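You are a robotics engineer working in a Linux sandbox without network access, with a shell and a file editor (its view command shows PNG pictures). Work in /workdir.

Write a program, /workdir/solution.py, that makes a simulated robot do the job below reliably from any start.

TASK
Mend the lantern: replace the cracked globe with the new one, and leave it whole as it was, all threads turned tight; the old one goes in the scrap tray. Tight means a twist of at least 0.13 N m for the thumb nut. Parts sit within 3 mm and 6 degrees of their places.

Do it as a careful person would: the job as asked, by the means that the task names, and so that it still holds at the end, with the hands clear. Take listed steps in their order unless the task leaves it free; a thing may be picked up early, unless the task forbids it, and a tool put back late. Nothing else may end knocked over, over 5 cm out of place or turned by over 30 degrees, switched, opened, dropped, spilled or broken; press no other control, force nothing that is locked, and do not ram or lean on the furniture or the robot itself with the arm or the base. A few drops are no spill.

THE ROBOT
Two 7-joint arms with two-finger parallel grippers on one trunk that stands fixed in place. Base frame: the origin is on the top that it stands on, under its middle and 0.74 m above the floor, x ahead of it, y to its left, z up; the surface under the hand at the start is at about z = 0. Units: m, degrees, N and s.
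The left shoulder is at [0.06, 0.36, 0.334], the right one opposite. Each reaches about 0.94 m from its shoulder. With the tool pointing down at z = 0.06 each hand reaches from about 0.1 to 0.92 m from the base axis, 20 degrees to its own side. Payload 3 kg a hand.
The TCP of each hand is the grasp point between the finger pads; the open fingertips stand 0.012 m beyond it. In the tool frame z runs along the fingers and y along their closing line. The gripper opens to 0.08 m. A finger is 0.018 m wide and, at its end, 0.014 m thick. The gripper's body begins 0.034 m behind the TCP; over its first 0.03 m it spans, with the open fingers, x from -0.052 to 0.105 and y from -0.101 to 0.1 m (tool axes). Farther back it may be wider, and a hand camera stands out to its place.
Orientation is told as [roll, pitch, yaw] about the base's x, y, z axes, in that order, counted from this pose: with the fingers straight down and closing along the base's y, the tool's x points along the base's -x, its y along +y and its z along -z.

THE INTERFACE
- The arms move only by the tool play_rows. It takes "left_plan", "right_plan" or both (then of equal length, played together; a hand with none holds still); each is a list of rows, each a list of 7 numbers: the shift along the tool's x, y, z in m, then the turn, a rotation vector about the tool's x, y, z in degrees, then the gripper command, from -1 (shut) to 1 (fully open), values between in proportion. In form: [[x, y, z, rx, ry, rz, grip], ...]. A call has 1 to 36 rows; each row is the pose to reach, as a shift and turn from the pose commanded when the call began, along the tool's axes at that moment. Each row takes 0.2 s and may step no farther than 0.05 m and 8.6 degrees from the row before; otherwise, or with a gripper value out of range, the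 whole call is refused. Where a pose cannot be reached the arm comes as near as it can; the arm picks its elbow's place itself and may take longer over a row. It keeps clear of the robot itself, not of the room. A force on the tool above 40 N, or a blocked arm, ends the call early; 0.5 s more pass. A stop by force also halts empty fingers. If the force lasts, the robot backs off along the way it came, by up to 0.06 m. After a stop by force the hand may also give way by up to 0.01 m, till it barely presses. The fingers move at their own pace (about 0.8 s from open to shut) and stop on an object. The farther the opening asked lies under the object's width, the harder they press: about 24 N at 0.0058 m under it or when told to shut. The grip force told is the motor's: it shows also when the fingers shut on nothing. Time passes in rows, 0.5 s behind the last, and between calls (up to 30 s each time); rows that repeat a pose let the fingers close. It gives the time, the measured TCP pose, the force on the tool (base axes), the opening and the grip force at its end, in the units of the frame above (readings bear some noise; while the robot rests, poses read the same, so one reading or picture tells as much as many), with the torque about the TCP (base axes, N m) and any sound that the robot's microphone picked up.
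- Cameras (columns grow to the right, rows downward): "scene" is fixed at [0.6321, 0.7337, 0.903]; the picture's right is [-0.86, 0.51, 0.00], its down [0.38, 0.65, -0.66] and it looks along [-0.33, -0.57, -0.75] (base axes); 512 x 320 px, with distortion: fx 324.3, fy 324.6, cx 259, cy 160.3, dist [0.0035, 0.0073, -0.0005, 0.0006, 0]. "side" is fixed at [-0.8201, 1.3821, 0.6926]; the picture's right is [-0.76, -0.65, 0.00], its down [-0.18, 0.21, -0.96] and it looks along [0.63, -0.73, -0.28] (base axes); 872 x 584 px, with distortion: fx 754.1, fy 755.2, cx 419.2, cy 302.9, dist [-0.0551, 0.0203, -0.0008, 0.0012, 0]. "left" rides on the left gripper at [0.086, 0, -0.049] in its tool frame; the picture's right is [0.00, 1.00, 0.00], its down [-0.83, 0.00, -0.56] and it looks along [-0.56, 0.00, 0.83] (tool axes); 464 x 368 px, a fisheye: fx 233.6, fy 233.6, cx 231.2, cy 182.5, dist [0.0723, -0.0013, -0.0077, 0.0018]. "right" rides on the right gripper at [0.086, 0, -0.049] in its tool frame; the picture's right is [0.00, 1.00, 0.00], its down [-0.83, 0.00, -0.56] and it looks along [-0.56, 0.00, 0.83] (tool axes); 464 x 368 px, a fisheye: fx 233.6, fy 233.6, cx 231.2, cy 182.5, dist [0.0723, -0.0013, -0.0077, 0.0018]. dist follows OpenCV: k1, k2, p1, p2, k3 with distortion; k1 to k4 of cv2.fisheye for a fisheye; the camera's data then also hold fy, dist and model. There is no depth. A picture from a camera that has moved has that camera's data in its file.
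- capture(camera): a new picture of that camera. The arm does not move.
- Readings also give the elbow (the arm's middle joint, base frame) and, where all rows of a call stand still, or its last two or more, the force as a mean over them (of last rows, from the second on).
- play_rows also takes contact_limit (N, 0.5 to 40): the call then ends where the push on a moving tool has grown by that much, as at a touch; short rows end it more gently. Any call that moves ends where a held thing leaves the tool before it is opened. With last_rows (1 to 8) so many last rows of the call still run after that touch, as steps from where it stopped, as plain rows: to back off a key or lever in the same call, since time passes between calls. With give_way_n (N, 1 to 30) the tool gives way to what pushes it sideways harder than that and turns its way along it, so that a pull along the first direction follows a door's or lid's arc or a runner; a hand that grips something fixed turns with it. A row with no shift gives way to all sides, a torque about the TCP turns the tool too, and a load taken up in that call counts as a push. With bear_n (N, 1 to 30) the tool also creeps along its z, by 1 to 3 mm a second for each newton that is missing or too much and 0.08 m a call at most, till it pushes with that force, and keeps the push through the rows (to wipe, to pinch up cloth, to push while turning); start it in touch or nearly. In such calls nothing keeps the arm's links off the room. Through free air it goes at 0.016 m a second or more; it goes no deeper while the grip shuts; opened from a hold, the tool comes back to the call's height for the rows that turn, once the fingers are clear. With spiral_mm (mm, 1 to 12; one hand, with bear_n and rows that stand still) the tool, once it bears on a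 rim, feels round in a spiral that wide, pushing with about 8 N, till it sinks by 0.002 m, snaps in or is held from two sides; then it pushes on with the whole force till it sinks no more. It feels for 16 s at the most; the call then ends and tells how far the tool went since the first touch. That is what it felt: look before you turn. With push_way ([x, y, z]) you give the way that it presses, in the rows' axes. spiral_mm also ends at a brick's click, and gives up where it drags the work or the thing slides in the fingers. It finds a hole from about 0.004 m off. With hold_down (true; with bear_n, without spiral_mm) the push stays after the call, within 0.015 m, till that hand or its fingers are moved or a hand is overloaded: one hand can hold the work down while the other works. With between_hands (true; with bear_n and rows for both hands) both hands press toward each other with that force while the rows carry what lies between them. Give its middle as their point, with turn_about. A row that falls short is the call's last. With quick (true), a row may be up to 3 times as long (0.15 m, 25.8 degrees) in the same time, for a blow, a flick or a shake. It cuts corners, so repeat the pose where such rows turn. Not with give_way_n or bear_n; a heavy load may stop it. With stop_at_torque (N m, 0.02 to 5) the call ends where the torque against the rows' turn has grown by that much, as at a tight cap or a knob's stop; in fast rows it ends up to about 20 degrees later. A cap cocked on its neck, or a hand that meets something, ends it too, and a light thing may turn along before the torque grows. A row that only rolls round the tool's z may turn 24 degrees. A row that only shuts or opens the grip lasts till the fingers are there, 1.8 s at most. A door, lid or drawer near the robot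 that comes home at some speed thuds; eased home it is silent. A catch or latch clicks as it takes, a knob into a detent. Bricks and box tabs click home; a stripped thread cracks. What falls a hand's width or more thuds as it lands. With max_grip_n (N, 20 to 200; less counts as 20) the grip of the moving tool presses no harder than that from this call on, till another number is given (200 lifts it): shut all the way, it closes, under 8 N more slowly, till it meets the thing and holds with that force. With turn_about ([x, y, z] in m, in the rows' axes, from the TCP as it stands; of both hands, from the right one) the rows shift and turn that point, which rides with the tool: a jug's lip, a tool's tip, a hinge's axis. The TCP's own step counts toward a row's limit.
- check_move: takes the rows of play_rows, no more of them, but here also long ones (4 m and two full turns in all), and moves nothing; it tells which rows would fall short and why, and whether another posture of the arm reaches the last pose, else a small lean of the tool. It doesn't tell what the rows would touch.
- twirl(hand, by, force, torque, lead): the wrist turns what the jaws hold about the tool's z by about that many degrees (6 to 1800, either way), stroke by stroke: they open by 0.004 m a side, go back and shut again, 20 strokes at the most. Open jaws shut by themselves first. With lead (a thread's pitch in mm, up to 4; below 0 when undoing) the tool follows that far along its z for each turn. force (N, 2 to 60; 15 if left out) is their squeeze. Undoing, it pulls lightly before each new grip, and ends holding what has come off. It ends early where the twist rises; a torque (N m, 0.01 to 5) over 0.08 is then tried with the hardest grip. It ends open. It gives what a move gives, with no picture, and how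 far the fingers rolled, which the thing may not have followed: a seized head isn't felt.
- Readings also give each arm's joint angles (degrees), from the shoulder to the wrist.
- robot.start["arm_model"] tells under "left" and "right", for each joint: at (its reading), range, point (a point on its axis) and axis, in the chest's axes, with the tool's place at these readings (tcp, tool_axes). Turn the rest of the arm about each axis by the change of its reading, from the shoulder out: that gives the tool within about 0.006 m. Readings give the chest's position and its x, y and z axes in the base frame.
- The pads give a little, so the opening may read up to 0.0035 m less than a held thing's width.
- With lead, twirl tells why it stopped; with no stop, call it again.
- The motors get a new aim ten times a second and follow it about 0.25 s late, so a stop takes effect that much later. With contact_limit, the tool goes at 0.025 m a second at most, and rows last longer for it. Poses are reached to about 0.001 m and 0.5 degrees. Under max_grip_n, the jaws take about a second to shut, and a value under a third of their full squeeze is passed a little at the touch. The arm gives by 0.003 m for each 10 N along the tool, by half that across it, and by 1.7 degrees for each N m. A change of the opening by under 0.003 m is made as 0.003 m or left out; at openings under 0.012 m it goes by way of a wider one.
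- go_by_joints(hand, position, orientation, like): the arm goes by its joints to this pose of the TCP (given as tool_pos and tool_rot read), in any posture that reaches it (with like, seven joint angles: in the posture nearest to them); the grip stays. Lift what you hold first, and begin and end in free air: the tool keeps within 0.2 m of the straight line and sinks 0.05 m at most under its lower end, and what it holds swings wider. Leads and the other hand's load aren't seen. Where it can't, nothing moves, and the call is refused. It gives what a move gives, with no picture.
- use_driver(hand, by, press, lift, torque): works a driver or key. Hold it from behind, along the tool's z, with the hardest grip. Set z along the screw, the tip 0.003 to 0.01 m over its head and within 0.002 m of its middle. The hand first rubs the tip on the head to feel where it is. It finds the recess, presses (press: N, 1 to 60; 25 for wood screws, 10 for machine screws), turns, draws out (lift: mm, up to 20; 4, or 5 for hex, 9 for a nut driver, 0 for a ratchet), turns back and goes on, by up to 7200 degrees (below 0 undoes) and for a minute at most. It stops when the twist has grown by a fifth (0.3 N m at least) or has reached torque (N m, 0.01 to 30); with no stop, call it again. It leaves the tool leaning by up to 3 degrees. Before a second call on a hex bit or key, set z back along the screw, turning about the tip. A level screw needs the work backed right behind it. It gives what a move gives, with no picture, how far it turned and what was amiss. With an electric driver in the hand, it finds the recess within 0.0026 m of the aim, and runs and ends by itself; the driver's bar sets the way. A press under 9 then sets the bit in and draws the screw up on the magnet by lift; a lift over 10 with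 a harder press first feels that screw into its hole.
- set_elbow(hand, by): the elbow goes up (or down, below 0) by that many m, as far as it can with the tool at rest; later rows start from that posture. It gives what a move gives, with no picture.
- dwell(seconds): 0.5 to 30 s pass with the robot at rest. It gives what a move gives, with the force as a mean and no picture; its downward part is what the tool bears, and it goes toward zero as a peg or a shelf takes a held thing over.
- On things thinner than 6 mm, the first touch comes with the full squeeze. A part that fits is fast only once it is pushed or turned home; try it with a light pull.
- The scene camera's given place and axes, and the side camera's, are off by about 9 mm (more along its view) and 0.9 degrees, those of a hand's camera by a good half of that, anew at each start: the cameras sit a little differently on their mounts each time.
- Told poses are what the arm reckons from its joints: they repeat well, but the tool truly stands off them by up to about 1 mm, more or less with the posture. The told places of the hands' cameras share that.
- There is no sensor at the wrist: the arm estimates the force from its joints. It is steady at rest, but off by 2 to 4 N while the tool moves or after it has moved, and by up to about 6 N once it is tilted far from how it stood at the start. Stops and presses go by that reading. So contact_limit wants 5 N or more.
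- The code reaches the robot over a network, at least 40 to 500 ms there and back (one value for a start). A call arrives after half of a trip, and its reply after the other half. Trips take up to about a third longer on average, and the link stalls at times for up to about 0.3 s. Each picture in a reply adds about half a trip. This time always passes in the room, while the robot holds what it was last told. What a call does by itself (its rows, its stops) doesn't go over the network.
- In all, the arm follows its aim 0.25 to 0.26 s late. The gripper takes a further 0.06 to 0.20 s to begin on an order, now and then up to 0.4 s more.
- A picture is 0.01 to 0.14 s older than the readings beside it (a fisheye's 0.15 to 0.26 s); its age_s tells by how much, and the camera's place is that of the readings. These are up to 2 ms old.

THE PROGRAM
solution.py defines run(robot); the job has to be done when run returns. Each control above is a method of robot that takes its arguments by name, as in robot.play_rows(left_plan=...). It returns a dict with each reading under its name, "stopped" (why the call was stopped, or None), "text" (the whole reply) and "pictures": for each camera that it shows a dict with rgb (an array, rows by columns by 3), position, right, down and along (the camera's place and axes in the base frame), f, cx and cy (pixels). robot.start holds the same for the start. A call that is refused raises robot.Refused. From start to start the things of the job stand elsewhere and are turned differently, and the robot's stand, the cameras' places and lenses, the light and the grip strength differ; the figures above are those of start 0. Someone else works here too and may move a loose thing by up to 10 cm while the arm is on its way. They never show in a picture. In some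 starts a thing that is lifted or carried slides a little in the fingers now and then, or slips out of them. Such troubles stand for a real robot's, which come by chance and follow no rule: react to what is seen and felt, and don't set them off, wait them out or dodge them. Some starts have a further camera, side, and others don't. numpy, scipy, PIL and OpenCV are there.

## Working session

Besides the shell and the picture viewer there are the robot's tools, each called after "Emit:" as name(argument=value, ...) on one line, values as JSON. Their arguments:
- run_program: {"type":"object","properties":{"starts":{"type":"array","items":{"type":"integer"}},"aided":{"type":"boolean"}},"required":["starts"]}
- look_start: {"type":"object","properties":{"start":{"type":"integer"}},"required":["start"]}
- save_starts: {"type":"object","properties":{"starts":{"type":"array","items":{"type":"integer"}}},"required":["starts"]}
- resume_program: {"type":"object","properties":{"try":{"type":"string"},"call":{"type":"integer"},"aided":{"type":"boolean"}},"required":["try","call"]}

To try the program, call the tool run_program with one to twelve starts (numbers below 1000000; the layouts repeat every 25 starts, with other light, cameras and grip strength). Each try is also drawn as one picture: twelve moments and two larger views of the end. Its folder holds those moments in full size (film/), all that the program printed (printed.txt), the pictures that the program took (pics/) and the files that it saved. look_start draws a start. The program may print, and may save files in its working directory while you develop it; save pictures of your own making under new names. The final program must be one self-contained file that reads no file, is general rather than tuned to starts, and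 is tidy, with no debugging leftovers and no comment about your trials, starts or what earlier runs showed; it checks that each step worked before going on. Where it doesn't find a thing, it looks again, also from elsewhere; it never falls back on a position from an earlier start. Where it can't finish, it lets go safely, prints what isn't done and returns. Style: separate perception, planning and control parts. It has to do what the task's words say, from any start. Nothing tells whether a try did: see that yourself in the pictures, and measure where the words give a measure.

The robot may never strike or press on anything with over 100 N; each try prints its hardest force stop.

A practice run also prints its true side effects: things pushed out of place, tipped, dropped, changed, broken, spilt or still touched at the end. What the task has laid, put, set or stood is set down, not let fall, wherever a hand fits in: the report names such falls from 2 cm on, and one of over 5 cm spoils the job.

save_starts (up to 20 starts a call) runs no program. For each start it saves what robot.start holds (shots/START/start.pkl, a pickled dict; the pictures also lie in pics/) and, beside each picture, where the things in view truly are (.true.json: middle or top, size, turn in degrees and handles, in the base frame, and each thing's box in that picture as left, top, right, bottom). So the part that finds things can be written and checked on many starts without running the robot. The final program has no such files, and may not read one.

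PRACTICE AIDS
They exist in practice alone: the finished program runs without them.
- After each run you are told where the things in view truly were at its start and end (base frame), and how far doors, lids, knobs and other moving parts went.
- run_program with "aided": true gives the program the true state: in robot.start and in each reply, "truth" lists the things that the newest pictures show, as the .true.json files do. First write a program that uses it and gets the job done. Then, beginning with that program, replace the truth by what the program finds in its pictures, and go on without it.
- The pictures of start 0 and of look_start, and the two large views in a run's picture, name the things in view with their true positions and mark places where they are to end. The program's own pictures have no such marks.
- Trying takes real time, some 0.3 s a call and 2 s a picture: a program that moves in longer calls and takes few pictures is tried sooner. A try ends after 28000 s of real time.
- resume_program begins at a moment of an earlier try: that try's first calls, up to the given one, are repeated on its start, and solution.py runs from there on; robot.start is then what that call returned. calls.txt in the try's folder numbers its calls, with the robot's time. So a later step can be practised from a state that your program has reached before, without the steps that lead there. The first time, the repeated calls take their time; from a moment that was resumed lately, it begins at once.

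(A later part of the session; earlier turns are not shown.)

View /workdir/pics/m.png

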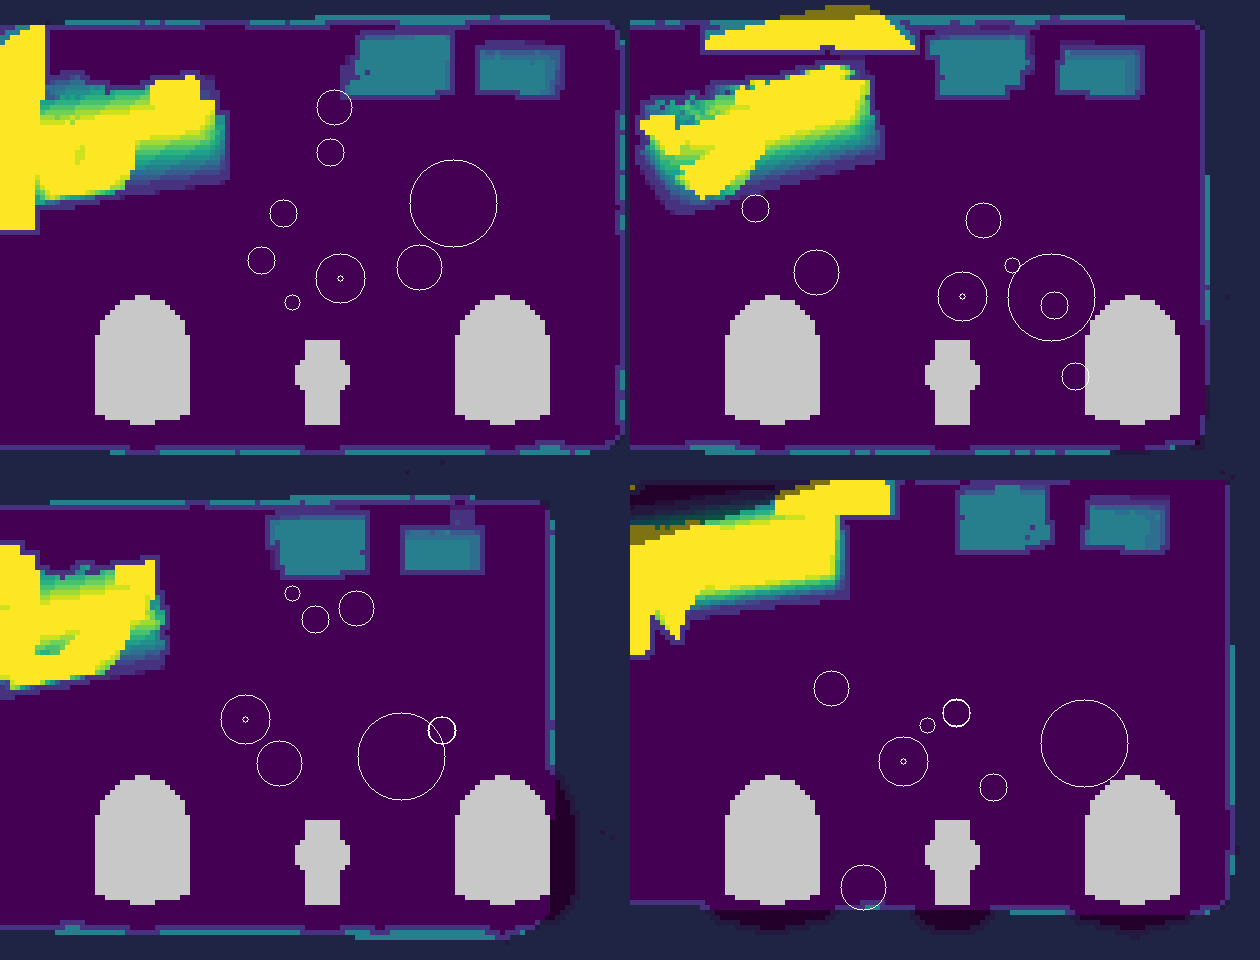

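```bash
cd /workdir && wc -l src/*.py && cat src/00_head.py src/10_things.py
```

```text
    26 src/00_head.py
   114 src/10_things.py
   129 src/20_kinematics.py
    67 src/30_camera.py
   169 src/31_view.py
    83 src/32_map.py
   110 src/33_sight.py
   424 src/40_planning.py
   139 src/50_control.py
   464 src/51_handler.py
   116 src/52_thread.py
   132 src/60_job.py
  1973 total
"""Mend the lantern: take it apart, change the globe, scrap the old one, put it together again.

The file has five parts: what is known of the things, the arms' kinematics, perception,
planning and control. The job itself is at the end. Units are m, degrees, N and s.
"""
import time
from contextlib import suppress
from copy import copy
from dataclasses import dataclass, replace
from functools import partial

import cv2
import numpy as np
from scipy import ndimage
from scipy.spatial.transform import Rotation

HANDS = ('left', 'right')
UP = np.array([0., 0., 1.])
LEVEL = np.array([1., 1., 0.])    # takes the height out of a shift
OPEN = 0.08                       # the fingers' full opening


class Trouble(Exception):
    """A step did not work out."""


# ---------------------------------------------------------------- the things

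@dataclass(frozen=True)
class Grasp:
    tilt: float        # of the fingers from straight down
    height: float      # of the TCP over the part's foot
    short: float = 0.  # how far the TCP stays short of the part's axis
    spin: float = None   # for a part that lies: the hand's heading from that of its axis
    put: 'Grasp' = None  # and what the grasp has become when the part is set down
    width: float = None  # between the pads, where that is not the part's usual one
    ajar: float = OPEN   # the opening before the grasp; if under the width, the fingers hold by pressing outward


@dataclass(frozen=True)
class Drum:
    """An upright cylinder in a thing's shape. One without height is a ring."""
    radius: float
    bottom: float
    top: float
    colour: str = ''   # none for a ring or hole that hides nothing
    edged: bool = True
    offset: tuple = (0., 0., 0.)


@dataclass(frozen=True, eq=False)
class Part:
    name: str
    radius: float
    height: float
    shape: tuple
    seat: float = 0.        # height of its foot in the lantern
    meets: float = 0.       # and where, on its way down, it first needs to be in line
    width: float = 0.       # between the pads
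    fit: Grasp = None       # the grasp that passes it over the rod
    loose: tuple = ()       # grasps that serve away from the rod

    def middle(self, lean):
        """The height of the part's middle when it rests with its axis leaning so far from upright."""
        sin, cos = np.abs(np.sin(np.radians(lean))), np.cos(np.radians(lean))
        rims = [(drum.radius, height) for drum in self.shape for height in (drum.bottom, drum.top)] + [(0, 0)]
        return np.max([radius * sin + (self.height / 2 - height) * cos for radius, height in rims], 0)


def tilted(height):
    """Grasps from above, the straightest first."""
    return tuple(Grasp(tilt, height, 0.002 * (tilt > 30)) for tilt in (0, 20, -25, 40))


TRAY_FLOOR = 0.004
LEAD = 0.00125 / 360    # how far the nut rises for each degree
THREAD = 2160.          # the turn from the thread's start to the nut's seat
NUT = Part('thumb nut', 0.016, 0.020, (Drum(.0155, .006, .016, 'black'), Drum(.012, .02, .02)),
           0.176, 0.19, 0.031, Grasp(0, 0.0155), tilted(0.0155))
HOOD = Part('hood', 0.046, 0.036,
            (Drum(.046, .002, .006, 'green'), Drum(.018, .02, .034, 'green'), Drum(.016, .036, .036), Drum(.0043, .036, .036)),
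            0.140, 0.183, 0.0355, Grasp(0, 0.034), tilted(0.035))
GUARD = Part('guard', 0.0375, 0.097,
             (Drum(.0128, .085, .097, 'pale'), Drum(.0043, .097, .097),
              *(Drum(radius, height, height) for radius in (.033, .036) for height in (.003, .045))),
             0.052, 0.106, 0.0253, Grasp(75, 0.101, 0.002), tilted(0.104))
REFLECTOR = Part('reflector', 0.029, 0.021,
                 (Drum(.0288, .0093, .0093, 'pale'), Drum(.0108, .012, .021, 'pale'), Drum(.0045, .021, .021)),
                 0.115, 0.19, 0.0215, Grasp(75, 0.023, 0.002), (Grasp(0, 0.023),))
NEW_GLOBE = Part('new globe', 0.028, 0.070, (Drum(.0281, 0, .07, 'glass'), Drum(.0255, .07, .07)),
                 0.052, 0.062, 0.0555, Grasp(75, 0.053, 0.003), tilted(0.057))
GLOBE_RIM = (Drum(.0281, .07, .07), Drum(.0255, .07, .07))    # all of the clear globe that shows before the lantern
OLD_GLOBE = replace(NEW_GLOBE, name='cracked globe', shape=(Drum(.0281, 0, .07, 'amber'), Drum(.0255, .07, .07)))
LANTERN = Part('lantern', 0.05, 0.06, (Drum(.0443, .002, .04, 'green'), Drum(.0405, .049, .049), Drum(.0213, .0595, .0595)))
ROD = Part('rod', 0.006, 0.19, (Drum(.0035, .112, .19),))
TRAY = Part('tray', 0.088, 0.035, (Drum(.08, .033, .033, 'red', False),))
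WHOLE = (LANTERN, ROD, OLD_GLOBE, REFLECTOR, GUARD, HOOD, NUT)    # the lantern as it is found


@dataclass(frozen=True)
class Fall:
    """How a part lies when it has fallen over."""
    lean: float     # of its axis from upright
    looks: Part
    rights: tuple   # grasps that stand it up, or from which the other hand can take it by its top
    shifts: tuple   # grasps that only move it to where there is more room


def on_its_side(part, shape, lean, pinches, spins):
    """The fall of a part that one hand can stand up. A pinch is a height along its axis and a tilt of the fingers."""
    def grasp(height, tool, angle):
        up, (a, t) = height - part.height / 2, np.radians([angle, tool])
        return Grasp(tool, part.middle(angle) + up * np.cos(a) + 0.003 * np.cos(t), 0.003 * np.sin(t) - up * np.sin(a))

    def grasps(pinches, to):
        return tuple(replace(grasp(height, tilt, lean), spin=spin, put=grasp(height, tilt + lean - to, to))
                     for height, tilt in pinches for spin in spins)

    return Fall(lean, replace(part, shape=shape), grasps(pinches, 0), grasps([(pinches[0][0], tilt) for tilt in (0, 20)], lean))


def on_its_top(part, shape, grasps, **jaws):
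    """The fall of a part that lands upside down, where it shows this shape."""
    grasps = tuple(replace(grasp, put=replace(grasp, **jaws), **jaws) for grasp in grasps)
    return Fall(180, replace(part, shape=shape), grasps[:1], grasps)


CAGE = (Drum(.0128, .097, .097), Drum(.034, 0, .004), Drum(.034, .0415, .0455), Drum(.002, .005, .08, 'table', False),
        *(Drum(.002, .002, .082, offset=(x, y, 0)) for x in (-.025, .025) for y in (-.025, .025)))
GLOBE_PINCHES = ((0.052, -15), (0.058, -5), (0.058, -23))
FALLS = {NEW_GLOBE: on_its_side(NEW_GLOBE, (Drum(.0281, 0, .07, 'pale'),), 90, GLOBE_PINCHES, (0, 180)),
         OLD_GLOBE: on_its_side(OLD_GLOBE, OLD_GLOBE.shape[:1], 90, GLOBE_PINCHES, (0, 180)),
         GUARD: on_its_side(GUARD, CAGE, 105, ((0.099, -20),), (0,)),
         HOOD: on_its_top(HOOD, (Drum(.046, .001, .001), Drum(.018, .009, .009), Drum(.0043, .009, .009),
                                 Drum(.04, .0091, .036, 'green', False)), (Grasp(0, 0.0445),), width=0.058, ajar=0.047),
         REFLECTOR: on_its_top(REFLECTOR, (Drum(.024, 0, 0, 'pale'), Drum(.0045, 0, 0), Drum(.0288, .0093, .0093, 'pale'),
                                           Drum(.0108, .021, .021)), tilted(0.0255), width=0.048),
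         NUT: on_its_top(NUT, (Drum(.005, 0, 0), Drum(.009, 0, .006, 'black'), *NUT.shape), NUT.loose)}
```

```bash
cd /workdir && cat src/20_kinematics.py src/40_planning.py
```

```text
# ---------------------------------------------------------------- kinematics

# The left arm is the mirror image of the right one, so one chain serves for both.
MIRROR = {'left': np.array([1., -1., 1.]), 'right': np.array([1., 1., 1.])}
ARM_FOOT = np.array([0.06, -0.36, 0.])
LINKS = ((0, 0.334, 0), (0, 0, -1), (0, 0.316, 1), (0.0825, 0, 1),
         (-0.0825, 0.384, -1), (0, 0, 1), (0.088, 0, 1), (0, 0.207, 0))   # length, offset, twist
JOINT_SIGN = np.array([1., 1., 1., -1., 1., -1., 1.])
JOINT_ZERO = np.array([0., 0., 0., 0., 0., 180., 45.])
JOINT_MIN = np.array([-164., -99., -164., 6., -164., -33., -209.])
JOINT_MAX = np.array([164., 99., 164., 174., 164., 179., 119.])
REST = np.array([-90., 3., 0., 103., 0., 105., 0.])
FINGERS_DOWN = np.diag([-1., 1., -1.])

# Balls that cover the arm: link, place in the link's frame, radius. Link 7 is the tool.
BALLS = np.array(
    [(0, 0, 0, -0.17, .065), (0, 0, 0, -0.11, .062), (0, 0, -0.03, -0.04, .06), (0, 0, -0.075, 0, .062),
     (1, 0, 0, 0.075, .062), (1, 0, 0, 0.02, .06), (1, 0, -0.06, 0.03, .06), (1, 0, -0.12, 0, .06),
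     (1, 0, -0.17, 0, .06), (2, 0, 0, -0.11, .06), (2, 0, 0, -0.06, .06), (2, 0.04, 0.03, -0.02, .055),
     (2, 0.0825, 0.06, 0, .058), (2, 0.0825, 0.02, 0, .056), (3, 0, 0, 0.06, .058), (3, 0, 0, 0.02, .056),
     (3, -0.04, 0.03, 0.03, .055), (3, -0.0825, 0.06, 0, .058), (3, -0.0825, 0.11, 0, .058),
     (4, 0, 0, -0.23, .058), (4, 0, 0.03, -0.19, .05), (4, 0, 0.06, -0.15, .042), (4, 0, 0.08, -0.10, .038),
     (4, 0, 0.085, -0.055, .042), (4, 0, 0.082, 0, .054), (4, 0, 0.03, 0, .052), (5, 0, 0, 0.003, .054),
     (5, 0.045, 0, 0, .047), (5, 0.088, 0.042, 0, .05), (5, 0.088, -0.01, 0, .05),
     (6, 0, 0, 0.075, .05), (6, 0.045, 0.045, 0.085, .03), (6, 0.06, 0.06, 0.085, .022)]
    + [(7, 0, y, z, .034) for y in (-0.071, -0.036, 0, 0.036, 0.071) for z in (-0.064, -0.09)]
    + [(7, 0.086, 0, -0.056, .024), (7, 0.05, 0, -0.08, .018), (7, -0.036, 0, -0.062, .024)]
    + [(7, 0, y, z, r) for s in (-1, 1) for y, z, r in ((s * 0.047, 0.002, .013), (s * 0.062, -0.02, .016))])
BALL_LINK = BALLS[:, 0].astype(int)
BALL_RADIUS = BALLS[:, 4]
# The trunk, with the room that the robot keeps round it, as rounded blocks:
# back, front, middle (of |y|), half width, rounding, top.
TRUNK = ((-0.005, -0.005, 0, 0, 0.053, 0.08), (-0.095, 0.06, 0, 0.026, 0.008, 0.102),
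         (-0.07, 0.06, 0.36, 0.075, 0.02, 0.025), (-0.025, 0.06, 0.36, 0, 0.08, 0.04),
         (-0.02, 0.06, 0.36, 0, 0.068, 0.10), (0.06, 0.06, 0.36, 0, 0.092, 0.17))


def level(heading):
    """The level unit vector with this heading."""
    a = np.radians(heading)
    return np.stack([np.cos(a), np.sin(a), np.zeros_like(a)], -1)


def wrapped(angle):
    return (angle + 180) % 360 - 180


def tool_axes(heading, tilt):
    """The tool with its fingers tilted toward the heading and its camera on the upper, far side."""
    ahead, t = level(heading), np.radians(tilt)[..., None]
    x, z = np.cos(t) * ahead + np.sin(t) * UP, np.sin(t) * ahead - np.cos(t) * UP
    return np.stack([x, np.cross(z, x), z], -1)


def heading_of(axes):
    return np.degrees(np.arctan2(axes[0, 1], -axes[1, 1]))


def tilt_of(axes):
    return np.degrees(np.arctan2(axes[2, 0], -axes[2, 2]))


def link_frames(joints):
    """Origins (n, 8, 3) and axes (n, 8, 3, 3) of the right arm's links and tool."""
    angles = np.radians(np.atleast_2d(joints) * JOINT_SIGN + JOINT_ZERO)
    angles = np.column_stack([angles, np.full(len(angles), np.radians(135.))])
    cos, sin = np.cos(angles)[:, :, None], np.sin(angles)[:, :, None]
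    origins, axes = np.empty((len(angles), 8, 3)), np.empty((len(angles), 8, 3, 3))
    origin, (x, y, z) = ARM_FOOT, np.eye(3)
    for i, (length, offset, twist) in enumerate(LINKS):
        if twist:
            y, z = twist * z, -twist * y
        origin = origin + length * x + offset * z
        x, y = cos[:, i] * x + sin[:, i] * y, cos[:, i] * y - sin[:, i] * x
        origins[:, i], axes[:, i, :, 0], axes[:, i, :, 1], axes[:, i, :, 2] = origin, x, y, z
    return origins, axes


def tool_pose(hand, joints):
    """The TCP and the tool's axes in one posture."""
    origins, axes = link_frames(joints)
    m = MIRROR[hand]
    return origins[0, 7] * m, axes[0, 7] * np.outer(m, m)


def arm_balls(hand, joints):
    """The middles of the balls that cover the arm (n, k, 3), and the TCP (n, 3)."""
    origins, axes = link_frames(joints)
    balls = [origins[:, i, None] + (axes[:, i] @ BALLS[BALL_LINK == i, 1:4].T).transpose(0, 2, 1) for i in range(8)]
    return np.concatenate(balls, 1) * MIRROR[hand], origins[:, 7] * MIRROR[hand]


def solve_ik(hand, joints, position, axes, rounds):
    """Steps of least joint motion toward tool poses, as the arm itself takes them.

    Gives the postures, what they miss the poses by, and how freely the tool can move there.
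    """
    m = MIRROR[hand]
    position, axes = position * m, axes * np.outer(m, m)
    for left in range(rounds, -1, -1):
        origins, frames = link_frames(joints)
        twist = np.cross(frames[:, 7], axes, axis=-2).sum(-1) / 2
        error = np.concatenate([position - origins[:, 7], 0.3 * twist], 1)
        spin = frames[:, :7, :, 2] * JOINT_SIGN[:, None]
        jacobian = np.concatenate([np.cross(spin, origins[:, 7:] - origins[:, :7]), 0.3 * spin], 2)
        gram = jacobian.transpose(0, 2, 1) @ jacobian
        if not left:
            miss = np.linalg.norm(position - origins[:, 7], axis=1) + 0.1 * np.linalg.norm(frames[:, 7] - axes, axis=(1, 2))
            return joints, miss, np.sqrt(np.abs(np.linalg.det(gram))) / 0.027
        step = np.degrees(jacobian @ np.linalg.solve(gram + 2e-5 * np.eye(6), error[:, :, None]))[:, :, 0]
        step *= np.minimum(1, 30 / (1e-9 + np.abs(step).max(1)))[:, None]
        joints = np.clip(joints + step, JOINT_MIN, JOINT_MAX)


def joint_room(joints):
    """How far the joints are from their nearest limit."""
    return np.minimum(joints - JOINT_MIN, JOINT_MAX - joints).min(-1)


def trunk_distance(points):
    """Distance of points from the camera pole and the arms' feet."""
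    x, y, z = np.moveaxis(points, -1, 0)
    distance = np.hypot(x + 0.02 + 0.17 * np.maximum(z - 0.1, 0), y) - 0.026
    for back, front, middle, half_width, rounding, top in TRUNK:
        across = np.hypot(x - np.clip(x, back, front), np.maximum(np.abs(np.abs(y) - middle) - half_width, 0)) - rounding
        distance = np.minimum(distance, np.hypot(np.maximum(across, 0), np.maximum(z - top, 0)))
    return distance


# ---------------------------------------------------------------- planning

SPACE_CORNER = np.array([-0.5, -1.1, -0.02])
SPACE_CELL = 0.02
SPACE_SHAPE = (76, 111, 60)
LOOK_RISE = 0.06        # a look pose lies so far above the grasp
LOOK_BACK = 0.04        # and, for tilted fingers, so far behind it
ENTRY_HEIGHT = 0.24     # no joint move ends lower than this
OVER_ROD = 0.212        # height of a part's foot while it is carried over the lantern
OVER_TABLE = 0.055      # and while it is carried over the table or the tray
BESIDE = 0.125          # so far from the rod a part goes from the one height to the other
ROOM = 0.012            # least clearance of a planned move
OWN_ROOM, ARMS_ROOM = 0.012, 0.018    # what the robot adds to that within an arm, and between the arms
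JOINT_ROOM = 7.
LEAST_FREEDOM = 0.004
LEAST_SWING = 50.       # of the hand over the nut
SLACKS = (1., 0.5, 0.25)    # the shares of these margins that are tried in turn
ANY_TURN = np.arange(-180., 181., 15)


def other(hand):
    return HANDS[hand == 'left']


def ball_gaps(a, a_radii, b, b_radii):
    """The least gap between two sets of balls, for each of n postures."""
    a, b = a.astype(np.float32), b.astype(np.float32)
    squares = (a * a).sum(-1)[:, :, None] + (b * b).sum(-1)[:, None] - 2 * a @ b.transpose(0, 2, 1)
    return (np.sqrt(np.abs(squares)) - np.float32(a_radii[:, None] + b_radii)).min((1, 2))


class World:
    """What stands on the table: the clutter as a height map, the things as upright cylinders."""

    def __init__(self, heights, top):
        self.feet = {}
        self.lying = {}     # the heading and lean of the axes of parts that have fallen
        self.inside = map_distance(~top)
        self.open = top & (map_distance(heights == 0) < 0.035) & (trunk_distance(map_points()) > 0)
        cells = np.moveaxis(np.indices(SPACE_SHAPE), 0, -1) * SPACE_CELL + SPACE_CORNER
        self.field = trunk_distance(cells)
        for height in np.unique(heights[heights > 0]):
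            across = map_lookup(map_distance(heights >= height), cells[:, :, 0])
            self.field = np.minimum(self.field, np.hypot(across[..., None], np.maximum(cells[..., 2] - height, 0)) - 0.01)

    def changed(self, feet):
        """The same world with these things elsewhere, or gone (None)."""
        world = copy(self)
        world.feet = {thing: foot for thing, foot in (self.feet | feet).items() if foot is not None}
        return world

    def distance(self, points):
        """Distance of points from the clutter and the trunk."""
        index = np.moveaxis((points - SPACE_CORNER) / SPACE_CELL, -1, 0)
        return ndimage.map_coordinates(self.field, index, order=1, mode='nearest')

    def rest(self, hand):
        """The posture of an idle arm. Its shoulder turns its narrow side to a lantern that stands close by."""
        x, y, _ = ARM_FOOT - self.feet.get(LANTERN, 0 * UP) * MIRROR[hand]
        turn = np.clip(np.degrees(np.arctan2(x, -y)), -60, 60) * (np.hypot(x, y) < 0.22)
        return REST + turn * np.array([1, 0, -1, 0, 0, 0, 0])

    def extent(self, thing):
        """The radius and height of the room that a thing takes."""
        if thing not in self.lying:
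            return thing.radius, thing.height
        return np.hypot(thing.radius, thing.height / 2), max(2 * thing.radius, thing.height)

    def way_out(self, part):
        """The small first step that frees a part which stands close to something fixed."""
        foot = self.feet[part]
        if LANTERN in self.things_at(foot):
            return np.zeros(3)
        steps = np.concatenate([length * level(np.arange(0., 360., 30)) for length in np.arange(0, 0.031, 0.005)])
        room = self.distance(foot + steps + 0.07 * UP) - part.radius
        step = steps[np.argmax(np.minimum(room, ROOM + 0.003) - 0.1 * np.linalg.norm(steps, axis=1))]
        return step + 0.005 * UP * step.any()

    def things_at(self, point):
        """The things that stand on this spot, one on top of the other."""
        return [thing for thing, foot in self.feet.items() if np.hypot(*(foot - point)[:2]) < 0.035]

    def stack(self, thing):
        """The feet of all that stands on the same spot as this thing."""
        return {part: self.feet[part] for part in self.things_at(self.feet[thing])}

    def others(self, things):
        """The other things, with their feet."""
        return [(thing, foot) for thing, foot in self.feet.items() if thing not in things]

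    def riders(self, part):
        """The things that go along when the part is lifted, itself included."""
        stack = self.things_at(self.feet[part])
        return [part] + [REFLECTOR] * (part in (OLD_GLOBE, NEW_GLOBE) and REFLECTOR in stack)

    def clearance(self, hand, joints, idle=None, skip=(), load=None):
        """The least room round the arm in each posture.

        idle is the other arm's posture unless it rests, skip lists things to leave out, load is (part, grasp) of what is held.
        """
        balls, tcp = arm_balls(hand, joints)
        idle = self.rest(other(hand)) if idle is None else idle
        moving, radii = balls[:, 4:], BALL_RADIUS[4:]
        links, wrist, shoulder = (BALL_LINK > 0) & (BALL_LINK < 7), slice(23, None), slice(0, 9)
        rooms = [(self.distance(moving) - radii).min(1),
                 (balls[:, links, 2] - BALL_RADIUS[links]).min(1),
                 ball_gaps(balls[:, wrist], BALL_RADIUS[wrist], balls[:, shoulder], BALL_RADIUS[shoulder]) - OWN_ROOM,
                 ball_gaps(moving, radii, arm_balls(other(hand), idle)[0], BALL_RADIUS) - ARMS_ROOM]
        if load:
            part, grasp = load
            rooms += [self.distance(tcp + (rise - grasp.height) * UP) - part.radius for rise in (0.01, part.height)]
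        for thing, foot in self.feet.items():
            if thing not in skip:
                radius, top = np.add(self.extent(thing), (0, foot[2]))
                across = np.maximum(np.linalg.norm(moving[..., :2] - foot[:2], axis=-1) - radius, 0)
                rooms.append((np.hypot(across, np.maximum(moving[..., 2] - top, 0)) - radii).min(1))
                if load:
                    across = np.linalg.norm(tcp[:, :2] - foot[:2], axis=-1) - radius - part.radius
                    rooms.append(np.where(tcp[:, 2] - grasp.height - top > ROOM, 1, across))
        return np.min(rooms, 0)

    def free_spots(self, part, lanes=()):
        """Places on the table where the part can stand, clear of all else and of the lanes (rows of x, y, z, radius)."""
        spots = map_points()[::3, ::3].reshape(-1, 3)
        free = np.minimum(self.distance(spots + 0.02 * UP), map_lookup(self.inside, spots) - 0.02) > part.radius + 0.03
        free &= spots[:, 0] > 0.05
        for thing, foot in self.feet.items():
            if thing is not part:
                free &= np.linalg.norm(spots[:, :2] - foot[:2], axis=1) > self.extent(thing)[0] + part.radius + 0.04
        spots = spots[free]
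        for x, y, z, radius in lanes:
            if z - radius < part.height + 2 * ROOM:
                spots = spots[np.hypot(spots[:, 0] - x, spots[:, 1] - y) > radius + part.radius + 2 * ROOM]
        return spots


def grasp_point(foot, heading, grasp):
    """Where the TCP is while it holds a part that stands here."""
    return foot + grasp.height * UP - grasp.short * level(heading)


def look_point(foot, heading, grasp):
    """Where the TCP is for a look at a part that it is to take, or has let go."""
    return grasp_point(foot, heading, grasp) + LOOK_RISE * UP - LOOK_BACK * grasp.tilt / 75 * level(heading)


def entry_point(point):
    """The point in free air above this one."""
    return point + np.maximum(ENTRY_HEIGHT - point[..., 2:], 0) * UP


class Ways:
    """Many ways for one arm to do a move, followed side by side. Those that fail drop out.

    slack scales the margins that a way has to keep.
    """

    def __init__(self, world, hand, slack=1., **columns):
        self.world, self.hand, self.slack = world, hand, slack
        count = len(columns['joints'])
        self.columns = dict(room=np.ones(count), joint_room=np.full(count, 90.), freedom=np.ones(count)) | columns

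    def __len__(self):
        return len(self.columns['joints'])

    def __getitem__(self, name):
        return self.columns[name]

    def take(self, index=slice(None), **columns):
        """Some of the ways, with new columns."""
        kept = {name: column[index] for name, column in self.columns.items()}
        return Ways(self.world, self.hand, self.slack, **kept | columns)

    def arrive(self, point, heading, tilt, rounds, **check):
        """The ways that get to these poses from where they are."""
        joints, miss, freedom = solve_ik(self.hand, self['joints'], point, tool_axes(heading, tilt), rounds)
        ways = self.take(joints=joints, point=point, heading=heading, tilt=tilt, freedom=np.minimum(self['freedom'], freedom),
                         joint_room=np.minimum(self['joint_room'], joint_room(joints)))
        ways = ways.take((miss < 0.002) & (ways['joint_room'] > JOINT_ROOM * self.slack)
                         & (ways['freedom'] > LEAST_FREEDOM * self.slack))
        if len(ways):
            ways = ways.take(room=np.minimum(ways['room'], self.world.clearance(self.hand, ways['joints'], **check)))
        return ways.take(ways['room'] > ROOM * self.slack)

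    def follow(self, point, turn=0., pitch=0., **check):
        """The ways that get along a straight line to these points while their heading and tilt change so much."""
        ways = self.take(shift=point - self['point'], spin=turn + np.zeros(len(self)), pitch=pitch + np.zeros(len(self)))
        steps = int(max(np.linalg.norm(ways['shift'], axis=1).max(initial=0) / 0.035,
                        np.hypot(ways['spin'], ways['pitch']).max(initial=0) / 12)) + 1
        for _ in range(steps):
            if len(ways):
                ways = ways.arrive(ways['point'] + ways['shift'] / steps, ways['heading'] + ways['spin'] / steps,
                                   ways['tilt'] + ways['pitch'] / steps, 2 if len(self) > 1 else 4, **check)
        return ways

    def with_swing(self, **check):
        """The ways in which the hand has room to roll to and fro."""
        reach = []
        for sense in (-1, 1):
            free, angle = np.ones(len(self), bool), np.zeros(len(self))
            for step in range(10, 101, 10):
                joints = self['joints'] + sense * step * np.eye(7)[6]
                if free.any():
                    free &= (joint_room(joints) > JOINT_ROOM) & (self.world.clearance(self.hand, joints, **check) > ROOM / 2)
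                angle[free] = step
            reach.append(sense * angle)
        ways = self.take(hindrance=self['hindrance'] + (200 - reach[1] + reach[0]) / 50)
        return ways.take(reach[1] - reach[0] >= LEAST_SWING * self.slack)

    def free_turn(self, sense, **check):
        """How far the hand of a single way can turn on the spot in this sense."""
        ways = self
        for turn in range(0, 90, 10):
            ways = ways.follow(ways['point'], 10 * sense, **check)
            if not (len(ways) and JOINT_MIN[6] + 20 < ways['joints'][0, 6] < JOINT_MAX[6] - 20):
                return turn * sense
        return 90 * sense

    def first(self):
        return {name: column[0] for name, column in self.columns.items()}

    def merit(self):
        return (np.minimum(self['room'], 0.035) / 0.01 + np.minimum(self['joint_room'], 25) / 12
                + np.minimum(self['freedom'], 0.02) / 0.01 - self.columns.get('hindrance', 0))

    def best(self, count, cost=0.):
        return self.take(np.argsort(cost - self.merit())[:count])


@dataclass
class Plan:
    """How a part is taken, and where it goes."""
    hand: str
    grasp: Grasp
    entry: np.ndarray           # the posture in which the hand starts down
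    heading: float              # of the fingers at the grasp
    merit: float
    goal: np.ndarray = None
    exit: np.ndarray = None     # the posture in which the hand ends, over the goal
    lanes: np.ndarray = None    # the room that the arm takes at both ends


class Planner:
    """Finds ways to move parts.

    slack scales the margins that they have to keep. failed lists the parts and plans that did not work out.
    """

    def __init__(self, world, random, slack=1., failed=()):
        self.world, self.random, self.slack, self.failed = world, random, slack, failed

    def postures(self, hand, points, headings, tilt, tries, **check):
        """Postures that put the tool at one of the points, with the heading that belongs to it."""
        points, headings = np.repeat(points, tries, 0), np.repeat(headings, tries).astype(float)
        seeds = self.random.uniform([-120, -60, -120, 60, -140, 20, -170], [120, 80, 120, 165, 140, 150, 80],
                                    (len(headings), 7))
        ways = Ways(self.world, hand, self.slack, joints=seeds)
        ways = ways.arrive(points, headings, np.full(len(ways), float(tilt)), 25, **check)
        return ways.take(np.unique(np.round(ways['joints'] / 12), axis=0, return_index=True)[1])

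    def pick_ways(self, hand, part, grasp):
        """Ways to come down on the part and take hold of it."""
        foot = self.world.feet[part]
        there = self.world.things_at(foot)
        headings, tries = np.arange(0., 360., 7.5 if grasp.tilt > 45 else 15), 40
        if grasp.spin is not None:
            headings, tries = np.array([self.world.lying[part][0] + grasp.spin]), 300
        ways = self.postures(hand, grasp_point(foot, headings, grasp), headings, grasp.tilt, tries, skip=there)
        ways = ways.follow(look_point(foot, ways['heading'], grasp), skip=there)
        ways = ways.follow(entry_point(ways['point']), skip=there)
        ways = ways.take(entry=ways['joints'], first=ways['heading'])
        for place in (look_point, grasp_point):
            ways = ways.follow(place(foot, ways['heading'], grasp), skip=there)
        hindrance = np.zeros(len(ways))
        for thing, plan in self.failed:
            hindrance += 4 * (thing is part and plan.hand == hand) * (np.abs(ways['entry'] - plan.entry).max(1) < 40)
        return ways.take(held=ways['joints'], hindrance=hindrance)

    def stops(self, ways, part, grasp):
        """The corners of the ways' carrying paths, as the TCP's place with the turn and the pitch up to there (n, 5, 5).

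        Unless it is a high one, a path keeps low while it is not over the lantern.
        """
        foot, put = self.world.feet[part], grasp.put or grasp
        goal, turn, high = ways['goal'], ways['turn'], ways['high'] | bool(grasp.put)
        off, onto = (LANTERN in self.world.things_at(place) for place in (foot, goal[0]))
        low = max(OVER_TABLE, 0.025 + foot[2] * (not off), 0.025 + goal[0, 2] * (not onto))
        first, second = (np.where(over, OVER_ROD + max(put.height, part.height), low + put.height)[:, None] * UP
                         for over in (off | high & (not onto), np.full(len(high), onto)))
        near = np.minimum(BESIDE / (1e-6 + np.linalg.norm((goal - foot) * LEVEL, axis=1)), 1)
        share = np.where(high, not onto, near if off else 1 - near * onto)
        early = np.where(high, not onto, not off) * turn
        out = ways['point'] + self.world.way_out(part)
        end = grasp_point(goal, ways['heading'] + turn, put) * LEVEL
        bend = (out + share[:, None] * (end - out)) * LEVEL
        points = np.stack([out, out * LEVEL + first, bend + first, bend + second, end + second], 1)
        turns = np.column_stack([0 * turn, 0 * turn, early, 0 * turn, turn - early])
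        return np.dstack([points, turns, np.outer(put.tilt - ways['tilt'], [0, 0, 1, 0, 0])])

    def carry_ways(self, ways, part, grasp, goals, turns, count):
        """Ways on from a hold of the part: up, across to one of the goals, down and away."""
        foot, put = self.world.feet[part], grasp.put or grasp
        there, carried = self.world.things_at(foot), self.world.riders(part)
        which, goal, turn, high = np.indices((len(ways), len(goals), len(turns), 2)).reshape(4, -1)
        length = np.linalg.norm(goals[goal, :2] - foot[:2], axis=1) / 0.12 + np.abs(turns[turn]) / 120
        effort = length + high * (1.5 + length / 2)
        chosen = np.argsort(length + high + 1.5 * np.log(self.random.exponential(size=len(effort))))[:count]
        ways = ways.take(which[chosen], goal=goals[goal[chosen]], turn=turns[turn[chosen]], high=high[chosen] > 0,
                         effort=effort[chosen])
        ways = ways.take(stops=self.stops(ways, part, grasp))
        for index in range(5):
            stop, check = ways['stops'][:, index], dict(skip=there) if index < 2 else dict(skip=carried, load=(part, put))
            ways = ways.follow(stop[:, :3], stop[:, 3], stop[:, 4], **check)
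        at_goal = self.world.things_at(goals[0]) + carried
        ways = ways.follow(grasp_point(ways['goal'], ways['heading'], put), skip=at_goal, load=(part, put))
        ways = ways.take(placed=ways['joints'])
        ways = ways.follow(look_point(ways['goal'], ways['heading'], put), skip=at_goal)
        return ways.follow(entry_point(ways['point']), skip=at_goal)

    def all_ways(self, part, grasps, goals, turns=ANY_TURN):
        """For each grasp and hand that can take the part to one of the goals, the ways to do so."""
        for grasp in grasps if len(goals) else ():
            for hand in HANDS:
                ways = self.pick_ways(hand, part, grasp)
                if len(ways):
                    ways = self.carry_ways(ways.best(80), part, grasp, np.array(goals), np.array(turns, float), 2000)
                if len(ways):
                    yield grasp, ways

    def transfer(self, part, grasps, goals, postures, turns=ANY_TURN):
        """The best way to take the part to one of the goals, or None. postures tells how the arms stand now."""
        plans = []
        for grasp, ways in self.all_ways(part, grasps, goals, turns):
            cost = ways['effort'] + np.abs(ways['entry'] - postures[ways.hand]).max(1) / 150
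            way = ways.best(1, cost).first()
            balls = arm_balls(ways.hand, np.array([way['held'], way['placed']]))[0]
            lanes = np.concatenate([balls, np.tile(BALL_RADIUS[:, None], (2, 1, 1))], 2).reshape(-1, 4)
            merit = (ways.merit() - cost).max() - abs(grasp.tilt) / 20
            plans.append(Plan(ways.hand, grasp, way['entry'], way['first'], merit, way['goal'], way['joints'], lanes))
        return max(plans, key=lambda plan: plan.merit, default=None)

    def lifting(self, part, grasp):
        """The best way to take the part and lift it straight up, or None."""
        plans = []
        for hand in HANDS:
            ways = self.pick_ways(hand, part, grasp).best(1)
            if len(ways):
                plans.append(Plan(hand, grasp, ways['entry'][0], ways['first'][0], ways.merit()[0]))
        return max(plans, key=lambda plan: plan.merit, default=None)

    def turning(self):
        """The way to come down on the nut that leaves the most room to turn it, or None."""
        plans = []
        for hand in HANDS:
            ways = self.pick_ways(hand, NUT, NUT.fit).with_swing(skip=self.world.stack(NUT)).best(1)
            if len(ways):
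                plans.append(Plan(hand, NUT.fit, ways['entry'][0], ways['first'][0], ways.merit()[0]))
        return max(plans, key=lambda plan: plan.merit, default=None)

    def spots_in_reach(self, part, grasps, goal, spots):
        """Those of the spots from which the part could be taken to the goal."""
        planner = Planner(self.world.changed({part: goal}), self.random, self.slack)
        found = [ways['goal'][ways.merit() > ways.merit().max() - 2] for _, ways in planner.all_ways(part, grasps, spots)]
        return np.unique(np.concatenate(found), axis=0) if found else spots[:0]

    def share_out_table(self, postures):
        """A spot for each part, such that none is in the way when another goes on or off the lantern.

        The new globe keeps its place if it can.
        """
        lantern, place = self.world.feet[LANTERN], self.world.feet[NEW_GLOBE]
        for keep_place, slack in ((True, 1), (False, 1), (True, 0.5), (False, 0.5), (True, 0.5), (False, 0.5)):
            world = self.world.changed({part: None for part in self.world.feet if part.fit})
            planner, lanes, spots = Planner(world, self.random, slack), [(*place, NEW_GLOBE.radius + 0.03)], {}
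            for part in (NEW_GLOBE, OLD_GLOBE, GUARD, HOOD, NUT):
                choices = [world.free_spots(part, lanes)]
                if part is NEW_GLOBE:
                    choices = [place[None] if keep_place else planner.spots_in_reach(part, part.loose, place, choices[0])]
                if part is OLD_GLOBE:
                    tray = world.feet[TRAY] + TRAY_FLOOR * UP
                    choices.insert(0, planner.spots_in_reach(part, part.loose, tray, choices[0]))
                world.feet[part] = lantern + part.seat * UP
                plan = next(filter(None, (planner.transfer(part, [part.fit], goals, postures) for goals in choices)), None)
                if plan is None:
                    break
                spots[part] = world.feet[part] = plan.goal
                lanes += list(plan.lanes)
            else:
                return spots
        return {}

    def route(self, hand, start, goal, **check):
        """Postures that lead from start to goal, straight in the joints from each to the next; or None."""
        ends = np.array([start, goal])
        margin = min(0.03, 0.8 * self.world.clearance(hand, ends, **check).min())
        floor = min(NUT.seat + NUT.height, arm_balls(hand, ends)[0][:, 9:, 2].min() - 0.02)

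        def clear(a, b):
            a, b = np.broadcast_arrays(a, b)
            good = np.ones(len(a), bool)
            for share in self.random.permutation(np.linspace(0, 1, int(np.abs(a - b).max(initial=0) / 3) + 2)):
                if good.any():
                    joints = (a + share * (b - a))[good]
                    good[good] = ((self.world.clearance(hand, joints, **check) > margin)
                                  & (arm_balls(hand, joints)[0][:, 9:, 2].min(1) > floor))
            return good

        if clear(ends[:1], goal)[0]:
            return [goal]
        for spread in (15, 30, 45, 60, 60, 90, 90):
            vias = start + self.random.uniform(0, 1, (200, 1)) * (goal - start) + self.random.normal(0, spread, (200, 7))
            vias = np.clip(vias, JOINT_MIN + 15, JOINT_MAX - 15)
            tcp = arm_balls(hand, vias)[1]
            vias = vias[(tcp[:, 2] < 0.8) & (tcp[:, 0] > -0.1)]
            first, second = vias[clear(start, vias)], vias[clear(vias, goal)]
            pairs = np.array([(a, b) for a in first for b in second]).reshape(-1, 2, 7)
            length = np.linalg.norm(np.diff(pairs, axis=1, prepend=ends[None, :1].repeat(len(pairs), 0),
                                            append=ends[None, 1:].repeat(len(pairs), 0)), axis=2).sum(1)
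            pairs = pairs[np.argsort(length)[:150]]
            for a, b in pairs[clear(pairs[:, 0], pairs[:, 1])][:1]:
                return [a, b, goal]
        return None
```

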